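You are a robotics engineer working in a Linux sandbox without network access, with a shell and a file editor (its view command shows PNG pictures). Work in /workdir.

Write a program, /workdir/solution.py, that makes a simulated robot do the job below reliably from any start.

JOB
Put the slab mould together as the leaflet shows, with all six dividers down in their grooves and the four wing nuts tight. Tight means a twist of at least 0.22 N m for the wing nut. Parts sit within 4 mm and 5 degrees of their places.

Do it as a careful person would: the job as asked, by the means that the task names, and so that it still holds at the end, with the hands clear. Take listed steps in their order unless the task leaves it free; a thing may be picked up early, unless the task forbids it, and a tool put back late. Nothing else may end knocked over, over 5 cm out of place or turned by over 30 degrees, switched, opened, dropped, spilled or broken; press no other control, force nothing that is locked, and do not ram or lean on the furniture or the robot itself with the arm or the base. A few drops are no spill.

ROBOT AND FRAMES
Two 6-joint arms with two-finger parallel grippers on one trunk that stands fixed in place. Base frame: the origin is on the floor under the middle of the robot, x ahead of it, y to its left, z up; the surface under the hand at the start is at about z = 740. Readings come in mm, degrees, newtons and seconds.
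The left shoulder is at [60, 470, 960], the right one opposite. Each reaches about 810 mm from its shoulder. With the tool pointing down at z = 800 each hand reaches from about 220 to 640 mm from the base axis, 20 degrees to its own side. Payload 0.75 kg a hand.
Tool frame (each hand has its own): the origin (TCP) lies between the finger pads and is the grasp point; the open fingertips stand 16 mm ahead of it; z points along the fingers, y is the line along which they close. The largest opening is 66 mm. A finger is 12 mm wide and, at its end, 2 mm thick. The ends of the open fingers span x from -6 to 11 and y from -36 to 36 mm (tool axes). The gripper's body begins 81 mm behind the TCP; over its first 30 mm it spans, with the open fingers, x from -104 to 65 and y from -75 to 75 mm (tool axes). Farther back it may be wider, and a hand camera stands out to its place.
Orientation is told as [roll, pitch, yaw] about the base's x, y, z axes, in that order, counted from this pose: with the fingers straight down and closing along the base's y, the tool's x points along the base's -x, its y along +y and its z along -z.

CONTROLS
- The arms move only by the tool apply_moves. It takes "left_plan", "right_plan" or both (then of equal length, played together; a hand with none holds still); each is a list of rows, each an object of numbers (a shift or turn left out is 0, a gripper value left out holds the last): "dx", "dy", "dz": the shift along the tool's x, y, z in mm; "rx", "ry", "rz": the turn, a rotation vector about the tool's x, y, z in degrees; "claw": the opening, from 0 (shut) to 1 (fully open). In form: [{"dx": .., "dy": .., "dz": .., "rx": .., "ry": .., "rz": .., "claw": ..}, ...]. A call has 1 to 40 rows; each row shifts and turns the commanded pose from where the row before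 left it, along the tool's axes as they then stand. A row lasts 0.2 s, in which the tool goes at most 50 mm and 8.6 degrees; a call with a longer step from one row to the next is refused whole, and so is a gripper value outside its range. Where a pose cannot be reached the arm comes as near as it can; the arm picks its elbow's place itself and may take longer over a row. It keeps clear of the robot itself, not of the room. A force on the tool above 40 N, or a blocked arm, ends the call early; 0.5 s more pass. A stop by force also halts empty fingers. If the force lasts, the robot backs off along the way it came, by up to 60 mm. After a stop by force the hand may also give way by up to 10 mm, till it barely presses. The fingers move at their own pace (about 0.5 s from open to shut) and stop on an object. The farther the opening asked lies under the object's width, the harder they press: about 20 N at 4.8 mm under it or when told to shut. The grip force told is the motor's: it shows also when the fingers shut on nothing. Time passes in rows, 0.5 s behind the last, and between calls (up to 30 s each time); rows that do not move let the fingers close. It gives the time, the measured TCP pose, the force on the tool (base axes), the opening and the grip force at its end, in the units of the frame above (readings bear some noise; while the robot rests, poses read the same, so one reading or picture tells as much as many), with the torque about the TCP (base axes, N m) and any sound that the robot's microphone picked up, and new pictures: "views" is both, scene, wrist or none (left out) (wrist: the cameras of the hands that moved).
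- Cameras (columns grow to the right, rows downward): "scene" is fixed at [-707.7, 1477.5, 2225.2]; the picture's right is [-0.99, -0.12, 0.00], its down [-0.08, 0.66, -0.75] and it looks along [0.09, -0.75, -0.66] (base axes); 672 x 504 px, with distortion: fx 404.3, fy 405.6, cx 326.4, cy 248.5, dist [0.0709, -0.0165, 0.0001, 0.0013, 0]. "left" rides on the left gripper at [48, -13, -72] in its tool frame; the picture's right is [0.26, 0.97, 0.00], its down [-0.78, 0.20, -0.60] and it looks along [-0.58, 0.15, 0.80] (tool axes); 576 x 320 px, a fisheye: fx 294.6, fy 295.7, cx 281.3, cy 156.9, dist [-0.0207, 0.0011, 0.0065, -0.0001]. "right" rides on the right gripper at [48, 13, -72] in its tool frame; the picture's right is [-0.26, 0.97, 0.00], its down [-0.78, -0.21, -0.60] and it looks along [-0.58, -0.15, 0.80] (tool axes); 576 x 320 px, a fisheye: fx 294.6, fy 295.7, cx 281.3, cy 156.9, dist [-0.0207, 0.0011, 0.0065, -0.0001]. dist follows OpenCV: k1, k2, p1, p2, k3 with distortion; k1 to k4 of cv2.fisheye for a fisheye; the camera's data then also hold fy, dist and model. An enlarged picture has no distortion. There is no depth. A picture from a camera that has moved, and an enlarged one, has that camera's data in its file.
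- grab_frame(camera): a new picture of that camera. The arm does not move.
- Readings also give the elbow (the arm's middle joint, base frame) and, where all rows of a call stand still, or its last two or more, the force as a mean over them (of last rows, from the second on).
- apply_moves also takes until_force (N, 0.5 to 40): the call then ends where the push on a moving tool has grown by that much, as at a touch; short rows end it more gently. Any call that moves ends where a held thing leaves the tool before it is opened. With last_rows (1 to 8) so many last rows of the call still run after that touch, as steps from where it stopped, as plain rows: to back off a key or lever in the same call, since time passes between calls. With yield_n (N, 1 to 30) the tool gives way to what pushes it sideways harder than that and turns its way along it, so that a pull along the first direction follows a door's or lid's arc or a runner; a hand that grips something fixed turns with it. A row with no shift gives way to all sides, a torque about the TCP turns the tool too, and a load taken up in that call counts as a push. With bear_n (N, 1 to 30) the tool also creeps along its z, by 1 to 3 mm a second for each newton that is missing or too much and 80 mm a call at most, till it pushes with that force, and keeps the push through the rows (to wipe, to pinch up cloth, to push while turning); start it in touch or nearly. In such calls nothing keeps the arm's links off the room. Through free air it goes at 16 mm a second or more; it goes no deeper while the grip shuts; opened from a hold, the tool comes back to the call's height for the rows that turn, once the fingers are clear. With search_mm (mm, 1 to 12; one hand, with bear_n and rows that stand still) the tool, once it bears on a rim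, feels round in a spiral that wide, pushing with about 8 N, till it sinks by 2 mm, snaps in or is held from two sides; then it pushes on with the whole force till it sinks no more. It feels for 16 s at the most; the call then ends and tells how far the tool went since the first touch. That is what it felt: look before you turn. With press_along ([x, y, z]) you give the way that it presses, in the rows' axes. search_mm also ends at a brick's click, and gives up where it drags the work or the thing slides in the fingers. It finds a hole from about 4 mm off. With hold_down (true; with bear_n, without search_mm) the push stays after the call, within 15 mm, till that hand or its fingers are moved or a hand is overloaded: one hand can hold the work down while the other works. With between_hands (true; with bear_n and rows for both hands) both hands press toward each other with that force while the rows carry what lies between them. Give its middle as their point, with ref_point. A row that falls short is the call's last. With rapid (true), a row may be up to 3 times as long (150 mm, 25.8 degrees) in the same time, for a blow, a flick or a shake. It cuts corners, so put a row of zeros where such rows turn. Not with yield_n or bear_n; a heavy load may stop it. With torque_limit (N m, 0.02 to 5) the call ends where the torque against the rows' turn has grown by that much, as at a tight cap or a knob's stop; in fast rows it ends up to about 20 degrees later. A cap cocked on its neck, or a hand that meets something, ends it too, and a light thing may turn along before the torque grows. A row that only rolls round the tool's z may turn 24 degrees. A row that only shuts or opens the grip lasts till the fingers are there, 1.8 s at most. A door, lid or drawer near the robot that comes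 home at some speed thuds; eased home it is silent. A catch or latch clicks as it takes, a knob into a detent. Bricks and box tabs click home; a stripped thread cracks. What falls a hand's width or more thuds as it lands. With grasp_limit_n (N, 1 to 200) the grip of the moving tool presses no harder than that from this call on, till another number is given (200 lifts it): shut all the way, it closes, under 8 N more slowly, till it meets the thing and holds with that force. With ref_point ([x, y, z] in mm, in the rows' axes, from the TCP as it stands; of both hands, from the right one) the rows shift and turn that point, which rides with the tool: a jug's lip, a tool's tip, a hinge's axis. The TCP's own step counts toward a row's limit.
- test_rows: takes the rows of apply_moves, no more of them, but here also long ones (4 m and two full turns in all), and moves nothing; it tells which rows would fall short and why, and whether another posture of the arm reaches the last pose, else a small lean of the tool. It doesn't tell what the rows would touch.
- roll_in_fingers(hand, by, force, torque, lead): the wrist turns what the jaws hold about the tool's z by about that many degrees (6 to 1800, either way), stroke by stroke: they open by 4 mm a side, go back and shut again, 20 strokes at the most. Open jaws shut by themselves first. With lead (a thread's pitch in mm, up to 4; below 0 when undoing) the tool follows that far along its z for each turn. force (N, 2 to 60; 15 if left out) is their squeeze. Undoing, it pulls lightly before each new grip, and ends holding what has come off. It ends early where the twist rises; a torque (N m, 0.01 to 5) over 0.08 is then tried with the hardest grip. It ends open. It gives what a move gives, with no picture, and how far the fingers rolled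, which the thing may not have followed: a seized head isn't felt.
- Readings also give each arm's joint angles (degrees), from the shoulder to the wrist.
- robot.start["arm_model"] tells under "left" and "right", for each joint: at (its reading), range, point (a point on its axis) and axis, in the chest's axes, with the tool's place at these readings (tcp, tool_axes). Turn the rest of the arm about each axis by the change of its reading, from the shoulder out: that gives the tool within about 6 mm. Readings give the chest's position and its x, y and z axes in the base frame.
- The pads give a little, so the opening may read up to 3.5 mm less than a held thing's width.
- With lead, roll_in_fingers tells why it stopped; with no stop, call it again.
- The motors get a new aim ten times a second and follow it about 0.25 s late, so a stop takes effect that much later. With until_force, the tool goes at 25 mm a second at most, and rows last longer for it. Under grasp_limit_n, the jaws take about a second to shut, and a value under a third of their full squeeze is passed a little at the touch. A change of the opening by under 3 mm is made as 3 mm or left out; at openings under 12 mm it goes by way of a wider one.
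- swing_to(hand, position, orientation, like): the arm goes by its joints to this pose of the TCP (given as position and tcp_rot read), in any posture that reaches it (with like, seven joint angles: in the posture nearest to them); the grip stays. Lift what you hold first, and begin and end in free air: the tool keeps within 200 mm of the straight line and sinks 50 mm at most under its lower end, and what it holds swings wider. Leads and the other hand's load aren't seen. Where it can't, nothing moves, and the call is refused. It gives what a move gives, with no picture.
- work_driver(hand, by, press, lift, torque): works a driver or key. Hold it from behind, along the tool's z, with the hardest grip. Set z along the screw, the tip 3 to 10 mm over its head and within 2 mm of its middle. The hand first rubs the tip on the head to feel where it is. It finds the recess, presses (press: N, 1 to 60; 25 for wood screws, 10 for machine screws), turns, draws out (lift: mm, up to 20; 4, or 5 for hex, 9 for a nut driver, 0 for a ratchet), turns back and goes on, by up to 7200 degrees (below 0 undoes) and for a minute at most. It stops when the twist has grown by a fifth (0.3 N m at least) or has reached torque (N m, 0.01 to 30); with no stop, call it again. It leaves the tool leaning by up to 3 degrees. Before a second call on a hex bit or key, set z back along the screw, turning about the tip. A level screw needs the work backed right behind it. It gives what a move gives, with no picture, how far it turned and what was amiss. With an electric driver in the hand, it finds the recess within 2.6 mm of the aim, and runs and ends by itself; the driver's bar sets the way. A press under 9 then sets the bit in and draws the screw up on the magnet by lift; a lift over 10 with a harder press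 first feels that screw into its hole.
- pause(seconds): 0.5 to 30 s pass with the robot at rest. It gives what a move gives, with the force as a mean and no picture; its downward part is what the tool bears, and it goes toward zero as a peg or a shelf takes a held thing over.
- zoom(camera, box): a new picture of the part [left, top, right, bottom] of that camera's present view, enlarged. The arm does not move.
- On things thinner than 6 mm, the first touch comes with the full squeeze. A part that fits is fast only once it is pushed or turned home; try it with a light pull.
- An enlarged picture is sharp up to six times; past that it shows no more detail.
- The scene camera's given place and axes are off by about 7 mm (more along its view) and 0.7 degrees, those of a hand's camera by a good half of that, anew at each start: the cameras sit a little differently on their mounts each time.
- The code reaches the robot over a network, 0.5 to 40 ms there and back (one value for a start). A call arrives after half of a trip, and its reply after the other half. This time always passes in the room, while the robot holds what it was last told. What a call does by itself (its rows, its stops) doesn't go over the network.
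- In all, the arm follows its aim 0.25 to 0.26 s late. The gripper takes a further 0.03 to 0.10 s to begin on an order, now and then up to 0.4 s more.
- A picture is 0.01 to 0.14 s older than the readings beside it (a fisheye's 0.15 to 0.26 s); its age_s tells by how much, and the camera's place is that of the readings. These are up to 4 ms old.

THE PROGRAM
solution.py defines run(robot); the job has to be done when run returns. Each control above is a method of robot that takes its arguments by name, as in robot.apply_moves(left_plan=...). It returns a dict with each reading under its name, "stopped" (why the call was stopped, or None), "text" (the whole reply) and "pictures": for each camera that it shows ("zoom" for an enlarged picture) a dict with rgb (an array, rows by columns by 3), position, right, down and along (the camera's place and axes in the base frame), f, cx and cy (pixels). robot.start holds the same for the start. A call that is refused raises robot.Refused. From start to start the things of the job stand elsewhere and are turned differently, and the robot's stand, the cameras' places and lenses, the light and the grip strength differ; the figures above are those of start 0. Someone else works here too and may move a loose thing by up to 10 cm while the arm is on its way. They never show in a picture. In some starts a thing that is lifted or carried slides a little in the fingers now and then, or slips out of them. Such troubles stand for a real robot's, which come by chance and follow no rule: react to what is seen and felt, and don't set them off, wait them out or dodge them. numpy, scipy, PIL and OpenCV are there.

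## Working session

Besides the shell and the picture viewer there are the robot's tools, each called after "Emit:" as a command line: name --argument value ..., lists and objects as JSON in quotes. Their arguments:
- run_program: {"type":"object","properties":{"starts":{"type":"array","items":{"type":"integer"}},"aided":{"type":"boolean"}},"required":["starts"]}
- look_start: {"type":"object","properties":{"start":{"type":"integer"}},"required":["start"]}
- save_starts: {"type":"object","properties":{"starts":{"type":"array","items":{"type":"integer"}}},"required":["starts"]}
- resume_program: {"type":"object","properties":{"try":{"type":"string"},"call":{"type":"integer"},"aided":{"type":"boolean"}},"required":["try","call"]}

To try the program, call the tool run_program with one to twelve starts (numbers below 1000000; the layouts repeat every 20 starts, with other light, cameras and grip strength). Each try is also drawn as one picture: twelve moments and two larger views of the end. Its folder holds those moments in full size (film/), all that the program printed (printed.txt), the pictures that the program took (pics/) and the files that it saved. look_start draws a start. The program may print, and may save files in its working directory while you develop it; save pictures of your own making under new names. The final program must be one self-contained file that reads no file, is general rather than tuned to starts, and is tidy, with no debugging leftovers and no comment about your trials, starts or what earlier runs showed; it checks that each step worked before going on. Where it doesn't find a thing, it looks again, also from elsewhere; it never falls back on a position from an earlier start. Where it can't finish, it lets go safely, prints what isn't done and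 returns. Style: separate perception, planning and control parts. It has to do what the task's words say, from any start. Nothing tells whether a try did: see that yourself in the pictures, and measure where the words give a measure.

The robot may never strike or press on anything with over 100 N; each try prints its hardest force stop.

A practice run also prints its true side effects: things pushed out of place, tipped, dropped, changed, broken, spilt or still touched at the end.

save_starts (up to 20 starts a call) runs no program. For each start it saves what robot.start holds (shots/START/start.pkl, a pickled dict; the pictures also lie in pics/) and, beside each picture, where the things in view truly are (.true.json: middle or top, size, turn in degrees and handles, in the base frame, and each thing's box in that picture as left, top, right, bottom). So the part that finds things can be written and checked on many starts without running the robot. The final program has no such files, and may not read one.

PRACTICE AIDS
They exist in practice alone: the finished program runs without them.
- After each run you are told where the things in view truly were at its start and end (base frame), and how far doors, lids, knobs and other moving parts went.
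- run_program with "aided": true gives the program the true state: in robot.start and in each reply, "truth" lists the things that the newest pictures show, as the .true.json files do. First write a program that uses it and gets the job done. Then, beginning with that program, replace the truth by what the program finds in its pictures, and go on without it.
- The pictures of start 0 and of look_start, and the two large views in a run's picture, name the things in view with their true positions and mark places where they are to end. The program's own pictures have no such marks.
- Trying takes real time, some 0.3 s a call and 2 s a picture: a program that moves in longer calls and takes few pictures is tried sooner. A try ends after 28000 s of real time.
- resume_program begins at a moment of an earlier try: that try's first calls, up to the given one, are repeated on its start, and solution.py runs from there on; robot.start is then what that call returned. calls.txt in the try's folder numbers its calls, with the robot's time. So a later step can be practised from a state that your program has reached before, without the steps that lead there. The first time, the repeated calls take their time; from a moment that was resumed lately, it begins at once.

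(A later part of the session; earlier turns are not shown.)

Emit:
run_program --starts '[101,103,104,105,106,107,108,109,113,114,116,111]'

```text
start 101: the program ran to its end; ended at 1559 s after 991 calls; force stops 0; side effects: none; picture: runs/029_start101/film.png
truly, at the start (base frame, mm): slab mould base middle [544.0, 28.0, 780.0], turned 9.0 degrees; mould side middle [556.0, 453.0, 775.0], turned 1.0 degrees; mould end middle [613.0, 359.0, 775.0], turned 1.0 degrees; long divider middle [526.0, -152.0, 775.0], turned 4.0 degrees; mould side middle [557.0, 403.0, 775.0], turned 1.0 degrees; mould end middle [614.0, 315.0, 775.0], turned 1.0 degrees; long divider middle [528.0, -192.0, 775.0], turned 4.0 degrees; short divider middle [531.0, -232.0, 775.0], turned 4.0 degrees; short divider middle [534.0, -272.0, 775.0], turned 4.0 degrees; short divider middle [537.0, -312.0, 775.0], turned 4.0 degrees; short divider middle [540.0, -352.0, 775.0], turned 4.0 degrees; wing nut middle [490.0, 358.0, 762.0], turned 1.0 degrees; wing nut middle [491.0, 311.0, 762.0], turned 1.0 degrees; wing nut middle [433.0, 356.0, 762.0], turned 1.0 degrees; wing nut middle [422.0, 277.0, 750.0], turned -118.0 degrees; wall holder middle [557.0, 383.0, 752.0], turned -89.0 degrees
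truly, at the end (base frame, mm): slab mould base middle [415.0, 43.0, 780.0], turned 92.0 degrees; mould side middle [511.0, 46.0, 783.0], turned 92.0 degrees; mould end middle [412.0, 163.0, 783.0], turned -178.0 degrees; long divider middle [446.0, 44.0, 783.0], turned 92.0 degrees; mould side middle [320.0, 40.0, 783.0], turned -88.0 degrees; mould end middle [420.0, -76.0, 783.0], turned 2.0 degrees; long divider middle [388.0, 42.0, 783.0], turned 92.0 degrees; short divider middle [419.0, -26.0, 783.0], turned -178.0 degrees; short divider middle [417.0, 20.0, 783.0], turned 2.0 degrees; short divider middle [415.0, 66.0, 783.0], turned -178.0 degrees; short divider middle [414.0, 112.0, 783.0], turned -178.0 degrees; wing nut middle [316.0, 179.0, 820.0], turned 78.0 degrees; wing nut middle [515.0, -92.0, 820.0], turned -14.0 degrees; wing nut middle [506.0, 185.0, 820.0], turned 77.0 degrees; wing nut middle [325.0, -99.0, 820.0], turned 178.0 degrees; wall holder middle [557.0, 383.0, 752.0], turned -89.0 degrees
#991 The mould is together and its nuts are tight.
s/029_start101 calls 991 pics 314 real 2486 cpu 102 done 19

start 103: the program ran to its end; ended at 1097 s after 802 calls; force stops 0; side effects: none; picture: runs/029_start103/film.png
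truly, at the start (base frame, mm): slab mould base middle [465.0, 113.0, 780.0], turned -91.0 degrees; mould side middle [414.0, 487.0, 775.0], turned -5.0 degrees; mould end middle [461.0, 387.0, 775.0], turned -5.0 degrees; long divider middle [412.0, -99.0, 775.0], turned -3.0 degrees; mould side middle [410.0, 437.0, 775.0], turned -5.0 degrees; mould end middle [458.0, 343.0, 775.0], turned -5.0 degrees; long divider middle [410.0, -138.0, 775.0], turned -3.0 degrees; short divider middle [407.0, -178.0, 775.0], turned -3.0 degrees; short divider middle [405.0, -218.0, 775.0], turned -3.0 degrees; short divider middle [403.0, -258.0, 775.0], turned -3.0 degrees; short divider middle [400.0, -298.0, 775.0], turned -3.0 degrees; wing nut middle [339.0, 399.0, 762.0], turned -5.0 degrees; wing nut middle [328.0, 345.0, 758.0], turned -105.0 degrees; wing nut middle [282.0, 403.0, 762.0], turned -5.0 degrees; wing nut middle [269.0, 325.0, 750.0], turned 87.0 degrees; divider holder middle [406.0, -198.0, 752.0], turned -93.0 degrees
truly, at the end (base frame, mm): slab mould base middle [406.0, 114.0, 780.0], turned -107.0 degrees; mould side middle [315.0, 143.0, 783.0], turned -107.0 degrees; mould end middle [441.0, 228.0, 783.0], turned 163.0 degrees; long divider middle [435.0, 106.0, 783.0], turned 73.0 degrees; mould side middle [498.0, 87.0, 783.0], turned 73.0 degrees; mould end middle [373.0, 0.0, 783.0], turned -17.0 degrees; long divider middle [380.0, 123.0, 783.0], turned 73.0 degrees; short divider middle [338.0, 302.0, 765.0], turned 1.0 degrees; short divider middle [388.0, 49.0, 783.0], turned -17.0 degrees; short divider middle [403.0, -255.0, 775.0], turned -3.0 degrees; short divider middle [401.0, -297.0, 775.0], turned -3.0 degrees; wing nut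 middle [339.0, 399.0, 762.0], turned -5.0 degrees; wing nut middle [329.0, 347.0, 758.0], turned -105.0 degrees; wing nut middle [282.0, 403.0, 762.0], turned -5.0 degrees; wing nut middle [280.0, 350.0, 758.0], turned 7.0 degrees; wall holder middle [408.0, 417.0, 752.0], turned -95.0 degrees
#304 long 0: the right hand can't reach far enough
#493 short 1: no grip serves to seat the part
#553 short 1: no grip serves to seat the part
#617 short 1: no grip serves to seat the part
#676 short 1: no grip serves to seat the part
#736 short 1: no grip serves to seat the part
#794 short 1: no grip serves to seat the part
#802 Not done: short 1, short 2, short 3, wing nut 1, wing nut 2, wing nut 3, wing nut 4
s/029_start103 calls 802 pics 287 real 1687 cpu 111 done 10

start 104: the program ran to its end; ended at 1646 s after 978 calls; force stops 0; side effects: none; picture: runs/029_start104/film.png
truly, at the start (base frame, mm): slab mould base middle [543.0, 157.0, 780.0], turned -89.0 degrees; mould side middle [518.0, 555.0, 775.0], turned -11.0 degrees; mould end middle [553.0, 450.0, 775.0], turned -11.0 degrees; long divider middle [512.0, -52.0, 775.0], turned -1.0 degrees; mould side middle [508.0, 506.0, 775.0], turned -11.0 degrees; mould end middle [545.0, 407.0, 775.0], turned -11.0 degrees; long divider middle [512.0, -92.0, 775.0], turned -1.0 degrees; short divider middle [511.0, -132.0, 775.0], turned -1.0 degrees; short divider middle [510.0, -172.0, 775.0], turned -1.0 degrees; short divider middle [509.0, -212.0, 775.0], turned -1.0 degrees; short divider middle [508.0, -252.0, 775.0], turned -1.0 degrees; wing nut middle [516.0, 380.0, 751.0], turned 174.0 degrees; wing nut middle [424.0, 430.0, 762.0], turned -11.0 degrees; wing nut middle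 [416.0, 478.0, 758.0], turned 138.0 degrees; wing nut middle [360.0, 466.0, 758.0], turned -122.0 degrees; divider holder middle [510.0, -152.0, 752.0], turned -91.0 degrees
truly, at the end (base frame, mm): slab mould base middle [363.0, 214.0, 780.0], turned -91.0 degrees; mould side middle [269.0, 216.0, 783.0], turned -91.0 degrees; mould end middle [367.0, 333.0, 783.0], turned 179.0 degrees; long divider middle [394.0, 213.0, 783.0], turned 89.0 degrees; mould side middle [459.0, 212.0, 783.0], turned 89.0 degrees; mould end middle [362.0, 95.0, 783.0], turned -1.0 degrees; long divider middle [336.0, 214.0, 783.0], turned 89.0 degrees; short divider middle [363.0, 145.0, 783.0], turned -1.0 degrees; short divider middle [365.0, 190.0, 783.0], turned 179.0 degrees; short divider middle [366.0, 236.0, 783.0], turned 179.0 degrees; short divider middle [366.0, 283.0, 783.0], turned 179.0 degrees; wing nut middle [461.0, 351.0, 820.0], turned 110.0 degrees; wing nut middle [271.0, 356.0, 820.0], turned 76.0 degrees; wing nut middle [455.0, 73.0, 820.0], turned -97.0 degrees; wing nut middle [265.0, 78.0, 820.0], turned 50.0 degrees; wall holder middle [505.0, 487.0, 752.0], turned -101.0 degrees
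#978 The mould is together and its nuts are tight.
s/029_start104 calls 978 pics 322 real 2602 cpu 111 done 19

start 105: the program ran to its end; ended at 1641 s after 982 calls; force stops 0; side effects: none; picture: runs/029_start105/film.png
truly, at the start (base frame, mm): slab mould base middle [537.0, 194.0, 780.0], turned -92.0 degrees; mould side middle [480.0, 560.0, 775.0], turned 9.0 degrees; mould end middle [550.0, 474.0, 775.0], turned 9.0 degrees; long divider middle [512.0, -43.0, 775.0], turned 8.0 degrees; mould side middle [488.0, 511.0, 775.0], turned 9.0 degrees; mould end middle [557.0, 431.0, 775.0], turned 9.0 degrees; long divider middle [518.0, -83.0, 775.0], turned 8.0 degrees; short divider middle [524.0, -122.0, 775.0], turned 8.0 degrees; short divider middle [530.0, -162.0, 775.0], turned 8.0 degrees; short divider middle [536.0, -201.0, 775.0], turned 8.0 degrees; short divider middle [541.0, -241.0, 775.0], turned 8.0 degrees; wing nut middle [428.0, 456.0, 762.0], turned 9.0 degrees; wing nut middle [436.0, 410.0, 762.0], turned 9.0 degrees; wing nut middle [361.0, 446.0, 758.0], turned -14.0 degrees; wing nut middle [380.0, 401.0, 762.0], turned 9.0 degrees; divider holder middle [527.0, -142.0, 752.0], turned -82.0 degrees
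truly, at the end (base frame, mm): slab mould base middle [369.0, 193.0, 780.0], turned -93.0 degrees; mould side middle [464.0, 188.0, 783.0], turned 87.0 degrees; mould end middle [377.0, 311.0, 783.0], turned 177.0 degrees; long divider middle [400.0, 191.0, 783.0], turned 87.0 degrees; mould side middle [275.0, 198.0, 783.0], turned -93.0 degrees; mould end middle [363.0, 73.0, 783.0], turned -3.0 degrees; long divider middle [342.0, 194.0, 783.0], turned 87.0 degrees; short divider middle [366.0, 123.0, 783.0], turned 177.0 degrees; short divider middle [369.0, 169.0, 783.0], turned 177.0 degrees; short divider middle [372.0, 216.0, 783.0], turned 177.0 degrees; short divider middle [374.0, 262.0, 783.0], turned 177.0 degrees; wing nut middle [282.0, 337.0, 820.0], turned 90.0 degrees; wing nut middle [457.0, 49.0, 820.0], turned 68.0 degrees; wing nut middle [267.0, 60.0, 820.0], turned -118.0 degrees; wing nut middle [472.0, 327.0, 820.0], turned 109.0 degrees; wall holder middle [492.0, 491.0, 752.0], turned -81.0 degrees
#982 The mould is together and its nuts are tight.
s/029_start105 calls 982 pics 301 real 2585 cpu 98 done 19

start 106: the program ran to its end; ended at 849 s after 610 calls; force stops 0; side effects: none; picture: runs/029_start106/film.png
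truly, at the start (base frame, mm): slab mould base middle [433.0, 139.0, 780.0], turned -88.0 degrees; mould side middle [413.0, 504.0, 775.0], turned -1.0 degrees; mould end middle [466.0, 407.0, 775.0], turned -1.0 degrees; long divider middle [452.0, -97.0, 775.0], turned -11.0 degrees; mould side middle [412.0, 454.0, 775.0], turned -1.0 degrees; mould end middle [465.0, 363.0, 775.0], turned -1.0 degrees; long divider middle [444.0, -136.0, 775.0], turned -11.0 degrees; short divider middle [437.0, -176.0, 775.0], turned -11.0 degrees; short divider middle [429.0, -215.0, 775.0], turned -11.0 degrees; short divider middle [422.0, -254.0, 775.0], turned -11.0 degrees; short divider middle [414.0, -293.0, 775.0], turned -11.0 degrees; wing nut middle [343.0, 412.0, 762.0], turned -1.0 degrees; wing nut middle [342.0, 365.0, 762.0], turned -1.0 degrees; wing nut middle [286.0, 413.0, 762.0], turned -1.0 degrees; wing nut middle [280.0, 345.0, 758.0], turned 170.0 degrees; divider holder middle [433.0, -195.0, 752.0], turned -101.0 degrees
truly, at the end (base frame, mm): slab mould base middle [411.0, 119.0, 780.0], turned -109.0 degrees; mould side middle [501.0, 87.0, 783.0], turned 71.0 degrees; mould end middle [450.0, 231.0, 783.0], turned 161.0 degrees; long divider middle [439.0, 108.0, 783.0], turned 71.0 degrees; mould side middle [321.0, 149.0, 783.0], turned -109.0 degrees; mould end middle [372.0, 5.0, 783.0], turned -19.0 degrees; long divider middle [384.0, 127.0, 783.0], turned 71.0 degrees; short divider middle [424.0, 524.0, 775.0], turned -90.0 degrees; short divider middle [429.0, -215.0, 775.0], turned -11.0 degrees; short divider middle [422.0, -254.0, 775.0], turned -11.0 degrees; short divider middle [414.0, -293.0, 775.0], turned -11.0 degrees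; wing nut middle [343.0, 412.0, 762.0], turned -1.0 degrees; wing nut middle [342.0, 365.0, 762.0], turned -1.0 degrees; wing nut middle [286.0, 413.0, 762.0], turned -1.0 degrees; wing nut middle [280.0, 345.0, 758.0], turned 170.0 degrees; wall holder middle [411.0, 434.0, 752.0], turned -91.0 degrees
#315 short 0: no grip serves to seat the part
#374 short 0: no grip serves to seat the part
#428 short 0: no grip serves to seat the part
#485 short 0: no grip serves to seat the part
#546 short 0: no grip serves to seat the part
#602 short 0: no grip serves to seat the part
#610 Not done: short 0, short 1, short 2, short 3, wing nut 1, wing nut 2, wing nut 3, wing nut 4
s/029_start106 calls 610 pics 226 real 1224 cpu 79 done 9

start 107: the program ran to its end; ended at 1680 s after 1105 calls; force stops 0; side effects: none; picture: runs/029_start107/film.png
truly, at the start (base frame, mm): slab mould base middle [521.0, 41.0, 780.0], turned -92.0 degrees; mould side middle [522.0, 397.0, 775.0], turned 1.0 degrees; mould end middle [578.0, 302.0, 775.0], turned 1.0 degrees; long divider middle [489.0, -192.0, 775.0], turned -8.0 degrees; mould side middle [523.0, 347.0, 775.0], turned 1.0 degrees; mould end middle [579.0, 258.0, 775.0], turned 1.0 degrees; long divider middle [484.0, -231.0, 775.0], turned -8.0 degrees; short divider middle [478.0, -271.0, 775.0], turned -8.0 degrees; short divider middle [473.0, -310.0, 775.0], turned -8.0 degrees; short divider middle [467.0, -350.0, 775.0], turned -8.0 degrees; short divider middle [462.0, -390.0, 775.0], turned -8.0 degrees; wing nut middle [455.0, 302.0, 762.0], turned 1.0 degrees; wing nut middle [456.0, 255.0, 762.0], turned 1.0 degrees; wing nut middle [398.0, 302.0, 762.0], turned 1.0 degrees;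 wing nut middle [359.0, 229.0, 750.0], turned 6.0 degrees; divider holder middle [475.0, -291.0, 752.0], turned -98.0 degrees
truly, at the end (base frame, mm): slab mould base middle [417.0, 31.0, 780.0], turned -91.0 degrees; mould side middle [512.0, 29.0, 783.0], turned 89.0 degrees; mould end middle [420.0, 150.0, 783.0], turned 178.0 degrees; long divider middle [389.0, 32.0, 783.0], turned -91.0 degrees; mould side middle [322.0, 33.0, 783.0], turned -91.0 degrees; mould end middle [416.0, -88.0, 783.0], turned -1.0 degrees; long divider middle [447.0, 30.0, 783.0], turned -91.0 degrees; short divider middle [417.0, -38.0, 783.0], turned 179.0 degrees; short divider middle [418.0, 8.0, 783.0], turned -1.0 degrees; short divider middle [419.0, 54.0, 783.0], turned 179.0 degrees; short divider middle [419.0, 99.0, 783.0], turned 179.0 degrees; wing nut middle [325.0, 172.0, 820.0], turned 84.0 degrees; wing nut middle [510.0, -110.0, 820.0], turned -81.0 degrees; wing nut middle [515.0, 168.0, 820.0], turned 96.0 degrees; wing nut middle [320.0, -106.0, 820.0], turned 1.0 degrees; divider holder middle [475.0, -290.0, 752.0], turned -98.0 degrees
#1012 wing nut 4: the nut #3 does not show on its stud
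#1105 The mould is together and its nuts are tight.
s/029_start107 calls 1105 pics 352 real 2644 cpu 116 done 19

start 108: the program ran to its end; ended at 1652 s after 1071 calls; force stops 0; side effects: none; picture: runs/029_start108/film.png
truly, at the start (base frame, mm): slab mould base middle [465.0, 55.0, 780.0], turned -93.0 degrees; mould side middle [460.0, 440.0, 775.0], turned 0.0 degrees; mould end middle [515.0, 344.0, 775.0], turned 0.0 degrees; long divider middle [459.0, -151.0, 775.0], turned -2.0 degrees; mould side middle [460.0, 390.0, 775.0], turned 0.0 degrees; mould end middle [515.0, 300.0, 775.0], turned 0.0 degrees; long divider middle [458.0, -191.0, 775.0], turned -2.0 degrees; short divider middle [457.0, -231.0, 775.0], turned -2.0 degrees; short divider middle [456.0, -271.0, 775.0], turned -2.0 degrees; short divider middle [455.0, -311.0, 775.0], turned -2.0 degrees; short divider middle [454.0, -351.0, 775.0], turned -2.0 degrees; wing nut middle [357.0, 342.0, 758.0], turned 105.0 degrees; wing nut middle [392.0, 299.0, 762.0], turned 0.0 degrees; wing nut middle [341.0, 266.0, 751.0], turned 178.0 degrees; wing nut middle [295.0, 356.0, 750.0], turned -7.0 degrees; divider holder middle [456.0, -251.0, 752.0], turned -92.0 degrees
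truly, at the end (base frame, mm): slab mould base middle [367.0, 51.0, 780.0], turned -91.0 degrees; mould side middle [271.0, 52.0, 783.0], turned -91.0 degrees; mould end middle [370.0, 170.0, 783.0], turned 179.0 degrees; long divider middle [339.0, 51.0, 783.0], turned -91.0 degrees; mould side middle [462.0, 49.0, 783.0], turned 89.0 degrees; mould end middle [366.0, -69.0, 783.0], turned -1.0 degrees; long divider middle [397.0, 50.0, 783.0], turned -91.0 degrees; short divider middle [367.0, -18.0, 783.0], turned 179.0 degrees; short divider middle [368.0, 27.0, 783.0], turned -1.0 degrees; short divider middle [368.0, 74.0, 783.0], turned 179.0 degrees; short divider middle [370.0, 119.0, 783.0], turned 179.0 degrees; wing nut middle [464.0, 188.0, 820.0], turned -90.0 degrees; wing nut middle [460.0, -90.0, 820.0], turned -9.0 degrees; wing nut middle [270.0, -87.0, 820.0], turned -170.0 degrees; wing nut middle [274.0, 191.0, 820.0], turned -104.0 degrees; wall holder middle [460.0, 370.0, 752.0], turned -90.0 degrees
#843 wing nut 3: the nut #2 is not where it was
#1071 The mould is together and its nuts are tight.
s/029_start108 calls 1071 pics 353 real 2639 cpu 120 done 19

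start 109: the program ran to its end; ended at 1521 s after 991 calls; force stops 0; side effects: none; picture: runs/029_start109/film.png
truly, at the start (base frame, mm): slab mould base middle [473.0, 72.0, 780.0], turned -83.0 degrees; mould side middle [429.0, 466.0, 775.0], turned 0.0 degrees; mould end middle [484.0, 370.0, 775.0], turned 0.0 degrees; long divider middle [472.0, -152.0, 775.0], turned 0.0 degrees; mould side middle [429.0, 416.0, 775.0], turned 0.0 degrees; mould end middle [484.0, 326.0, 775.0], turned 0.0 degrees; long divider middle [472.0, -192.0, 775.0], turned 0.0 degrees; short divider middle [472.0, -232.0, 775.0], turned 0.0 degrees; short divider middle [472.0, -272.0, 775.0], turned 0.0 degrees; short divider middle [472.0, -312.0, 775.0], turned 0.0 degrees; short divider middle [472.0, -352.0, 775.0], turned 0.0 degrees; wing nut middle [361.0, 372.0, 762.0], turned 0.0 degrees; wing nut middle [361.0, 325.0, 762.0], turned 0.0 degrees; wing nut middle [304.0, 372.0, 762.0], turned 0.0 degrees; wing nut middle [304.0, 325.0, 762.0], turned 0.0 degrees; wall holder middle [429.0, 396.0, 752.0], turned -90.0 degrees
truly, at the end (base frame, mm): slab mould base middle [369.0, 50.0, 780.0], turned -92.0 degrees; mould side middle [273.0, 53.0, 783.0], turned -92.0 degrees; mould end middle [374.0, 169.0, 783.0], turned 178.0 degrees; long divider middle [341.0, 51.0, 783.0], turned -92.0 degrees; mould side middle [464.0, 48.0, 783.0], turned 88.0 degrees; mould end middle [365.0, -69.0, 783.0], turned -2.0 degrees; long divider middle [399.0, 50.0, 783.0], turned -92.0 degrees; short divider middle [367.0, -18.0, 783.0], turned 179.0 degrees; short divider middle [369.0, 27.0, 783.0], turned -2.0 degrees; short divider middle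 [371.0, 74.0, 783.0], turned 178.0 degrees; short divider middle [373.0, 119.0, 783.0], turned 178.0 degrees; wing nut middle [278.0, 191.0, 820.0], turned 73.0 degrees; wing nut middle [460.0, -92.0, 820.0], turned -11.0 degrees; wing nut middle [468.0, 186.0, 820.0], turned 74.0 degrees; wing nut middle [270.0, -86.0, 820.0], turned 4.0 degrees; wall holder middle [429.0, 396.0, 752.0], turned -90.0 degrees
#991 The mould is together and its nuts are tight.
s/029_start109 calls 991 pics 318 real 2591 cpu 94 done 19

start 113: the program ran to its end; ended at 1473 s after 969 calls; force stops 0; side effects: none; picture: runs/029_start113/film.png
truly, at the start (base frame, mm): slab mould base middle [506.0, 34.0, 780.0], turned -86.0 degrees; mould side middle [463.0, 418.0, 775.0], turned -7.0 degrees; mould end middle [506.0, 316.0, 775.0], turned -7.0 degrees; long divider middle [439.0, -192.0, 775.0], turned -11.0 degrees; mould side middle [457.0, 368.0, 775.0], turned -7.0 degrees; mould end middle [501.0, 272.0, 775.0], turned -7.0 degrees; long divider middle [431.0, -231.0, 775.0], turned -11.0 degrees; short divider middle [424.0, -271.0, 775.0], turned -11.0 degrees; short divider middle [416.0, -310.0, 775.0], turned -11.0 degrees; short divider middle [409.0, -349.0, 775.0], turned -11.0 degrees; short divider middle [402.0, -389.0, 775.0], turned -11.0 degrees; wing nut middle [384.0, 333.0, 762.0], turned -7.0 degrees; wing nut middle [379.0, 286.0, 762.0], turned -7.0 degrees; wing nut middle [328.0, 340.0, 762.0], turned -7.0 degrees; wing nut middle [280.0, 267.0, 749.0], turned 54.0 degrees; divider holder middle [420.0, -290.0, 752.0], turned -101.0 degrees
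truly, at the end (base frame, mm): slab mould base middle [370.0, 34.0, 780.0], turned -92.0 degrees; mould side middle [275.0, 38.0, 783.0], turned -92.0 degrees; mould end middle [376.0, 153.0, 783.0], turned 178.0 degrees; long divider middle [400.0, 34.0, 783.0], turned -92.0 degrees; mould side middle [465.0, 31.0, 783.0], turned 88.0 degrees; mould end middle [366.0, -84.0, 783.0], turned -2.0 degrees; long divider middle [342.0, 36.0, 783.0], turned -92.0 degrees; short divider middle [368.0, -34.0, 783.0], turned 178.0 degrees; short divider middle [370.0, 12.0, 783.0], turned 178.0 degrees; short divider middle [372.0, 57.0, 783.0], turned 178.0 degrees; short divider middle [374.0, 104.0, 783.0], turned 178.0 degrees; wing nut middle [470.0, 170.0, 820.0], turned -93.0 degrees; wing nut middle [280.0, 177.0, 820.0], turned 66.0 degrees; wing nut middle [270.0, -101.0, 820.0], turned -1.0 degrees; wing nut middle [460.0, -108.0, 820.0], turned 167.0 degrees; wall holder middle [456.0, 350.0, 752.0], turned -97.0 degrees
#481 wing nut 1: the nut #0 is not where it was
#717 wing nut 3: the nut #2 is not where it was
#969 The mould is together and its nuts are tight.
s/029_start113 calls 969 pics 324 real 2403 cpu 107 done 19

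start 114: the program ran to its end; ended at 1505 s after 948 calls; force stops 0; side effects: none; picture: runs/029_start114/film.png
truly, at the start (base frame, mm): slab mould base middle [476.0, 55.0, 780.0], turned -87.0 degrees; mould side middle [440.0, 453.0, 775.0], turned -4.0 degrees; mould end middle [489.0, 353.0, 775.0], turned -4.0 degrees; long divider middle [455.0, -145.0, 775.0], turned 0.0 degrees; mould side middle [437.0, 403.0, 775.0], turned -4.0 degrees; mould end middle [486.0, 309.0, 775.0], turned -4.0 degrees; long divider middle [455.0, -185.0, 775.0], turned 0.0 degrees; short divider middle [455.0, -225.0, 775.0], turned 0.0 degrees; short divider middle [455.0, -265.0, 775.0], turned 0.0 degrees; short divider middle [455.0, -305.0, 775.0], turned 0.0 degrees; short divider middle [455.0, -345.0, 775.0], turned 0.0 degrees; wing nut middle [366.0, 363.0, 762.0], turned -4.0 degrees; wing nut middle [363.0, 316.0, 762.0], turned -4.0 degrees; wing nut middle [460.0, 256.0, 748.0], turned 9.0 degrees; wing nut middle [314.0, 308.0, 758.0], turned -60.0 degrees; divider holder middle [455.0, -245.0, 752.0], turned -90.0 degrees
truly, at the end (base frame, mm): slab mould base middle [365.0, 55.0, 780.0], turned -90.0 degrees; mould side middle [270.0, 56.0, 783.0], turned -91.0 degrees; mould end middle [368.0, 174.0, 783.0], turned 179.0 degrees; long divider middle [395.0, 54.0, 783.0], turned 89.0 degrees; mould side middle [460.0, 54.0, 783.0], turned 89.0 degrees; mould end middle [363.0, -64.0, 783.0], turned -1.0 degrees; long divider middle [337.0, 55.0, 783.0], turned -91.0 degrees; short divider middle [364.0, -14.0, 783.0], turned 179.0 degrees; short divider middle [365.0, 32.0, 783.0], turned -1.0 degrees; short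 divider middle [367.0, 77.0, 783.0], turned 179.0 degrees; short divider middle [368.0, 124.0, 783.0], turned 179.0 degrees; wing nut middle [271.0, 195.0, 820.0], turned 73.0 degrees; wing nut middle [459.0, -85.0, 820.0], turned -13.0 degrees; wing nut middle [461.0, 193.0, 820.0], turned -90.0 degrees; wing nut middle [269.0, -83.0, 820.0], turned -160.0 degrees; wall holder middle [436.0, 383.0, 752.0], turned -94.0 degrees
#948 The mould is together and its nuts are tight.
s/029_start114 calls 948 pics 307 real 2466 cpu 97 done 19

start 116: the program ran to its end; ended at 1557 s after 1046 calls; force stops 0; side effects: none; picture: runs/029_start116/film.png
truly, at the start (base frame, mm): slab mould base middle [473.0, 64.0, 780.0], turned 88.0 degrees; mould side middle [449.0, 466.0, 775.0], turned 3.0 degrees; mould end middle [509.0, 373.0, 775.0], turned 3.0 degrees; long divider middle [424.0, -153.0, 775.0], turned 7.0 degrees; mould side middle [452.0, 416.0, 775.0], turned 3.0 degrees; mould end middle [511.0, 329.0, 775.0], turned 3.0 degrees; long divider middle [429.0, -192.0, 775.0], turned 7.0 degrees; short divider middle [433.0, -232.0, 775.0], turned 7.0 degrees; short divider middle [438.0, -272.0, 775.0], turned 7.0 degrees; short divider middle [443.0, -312.0, 775.0], turned 7.0 degrees; short divider middle [447.0, -351.0, 775.0], turned 7.0 degrees; wing nut middle [386.0, 368.0, 762.0], turned 3.0 degrees; wing nut middle [358.0, 303.0, 758.0], turned -56.0 degrees; wing nut middle [329.0, 365.0, 762.0], turned 3.0 degrees; wing nut middle [301.0, 319.0, 758.0], turned -92.0 degrees; divider holder middle [436.0, -252.0, 752.0], turned -83.0 degrees
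truly, at the end (base frame, mm): slab mould base middle [368.0, 58.0, 780.0], turned 92.0 degrees; mould side middle [463.0, 61.0, 783.0], turned 92.0 degrees; mould end middle [365.0, 176.0, 783.0], turned -178.0 degrees; long divider middle [398.0, 59.0, 783.0], turned -88.0 degrees; mould side middle [274.0, 56.0, 783.0], turned -88.0 degrees; mould end middle [373.0, -61.0, 783.0], turned 2.0 degrees; long divider middle [340.0, 57.0, 783.0], turned -88.0 degrees; short divider middle [371.0, -11.0, 783.0], turned -178.0 degrees; short divider middle [369.0, 35.0, 783.0], turned 2.0 degrees; short divider middle [368.0, 81.0, 783.0], turned -178.0 degrees; short divider middle [366.0, 127.0, 783.0], turned -178.0 degrees; wing nut middle [269.0, 194.0, 820.0], turned 64.0 degrees; wing nut middle [467.0, -78.0, 820.0], turned 152.0 degrees; wing nut middle [277.0, -83.0, 820.0], turned 5.0 degrees; wing nut middle [459.0, 200.0, 820.0], turned 68.0 degrees; wall holder middle [453.0, 396.0, 752.0], turned -87.0 degrees
#893 wing nut 3: the nut #2 does not show on its stud
#1046 The mould is together and its nuts are tight.
s/029_start116 calls 1046 pics 346 real 2623 cpu 112 done 19

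start 111: the program ran to its end; ended at 1669 s after 1035 calls; force stops 0; side effects: none; picture: runs/029_start111/film.png
truly, at the start (base frame, mm): slab mould base middle [476.0, 212.0, 780.0], turned -88.0 degrees; mould side middle [460.0, 590.0, 775.0], turned 0.0 degrees; mould end middle [515.0, 494.0, 775.0], turned 0.0 degrees; long divider middle [462.0, 5.0, 775.0], turned 1.0 degrees; mould side middle [460.0, 540.0, 775.0], turned 0.0 degrees; mould end middle [515.0, 450.0, 775.0], turned 0.0 degrees; long divider middle [463.0, -35.0, 775.0], turned 1.0 degrees; short divider middle [463.0, -75.0, 775.0], turned 1.0 degrees; short divider middle [464.0, -115.0, 775.0], turned 1.0 degrees; short divider middle [465.0, -155.0, 775.0], turned 1.0 degrees; short divider middle [465.0, -195.0, 775.0], turned 1.0 degrees; wing nut middle [392.0, 496.0, 762.0], turned 0.0 degrees; wing nut middle [392.0, 449.0, 762.0], turned 0.0 degrees; wing nut middle [308.0, 474.0, 758.0], turned 88.0 degrees; wing nut middle [342.0, 415.0, 749.0], turned 148.0 degrees; divider holder middle [464.0, -95.0, 752.0], turned -89.0 degrees
truly, at the end (base frame, mm): slab mould base middle [378.0, 235.0, 780.0], turned -91.0 degrees; mould side middle [284.0, 237.0, 783.0], turned -91.0 degrees; mould end middle [383.0, 355.0, 783.0], turned 179.0 degrees; long divider middle [409.0, 235.0, 783.0], turned 89.0 degrees; mould side middle [474.0, 234.0, 783.0], turned 89.0 degrees; mould end middle [378.0, 116.0, 783.0], turned -1.0 degrees; long divider middle [351.0, 236.0, 783.0], turned 89.0 degrees; short divider middle [379.0, 166.0, 783.0], turned 179.0 degrees; short divider middle [380.0, 213.0, 783.0], turned 179.0 degrees; short divider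 middle [380.0, 258.0, 783.0], turned 179.0 degrees; short divider middle [382.0, 305.0, 783.0], turned 179.0 degrees; wing nut middle [286.0, 376.0, 820.0], turned 102.0 degrees; wing nut middle [470.0, 94.0, 820.0], turned 60.0 degrees; wing nut middle [280.0, 98.0, 820.0], turned 70.0 degrees; wing nut middle [476.0, 372.0, 820.0], turned -66.0 degrees; wall holder middle [460.0, 520.0, 752.0], turned -90.0 degrees
#728 wing nut 2: the nut #1 is not where it was
#1035 The mould is together and its nuts are tight.
s/029_start111 calls 1035 pics 333 real 2656 cpu 114 done 19
```

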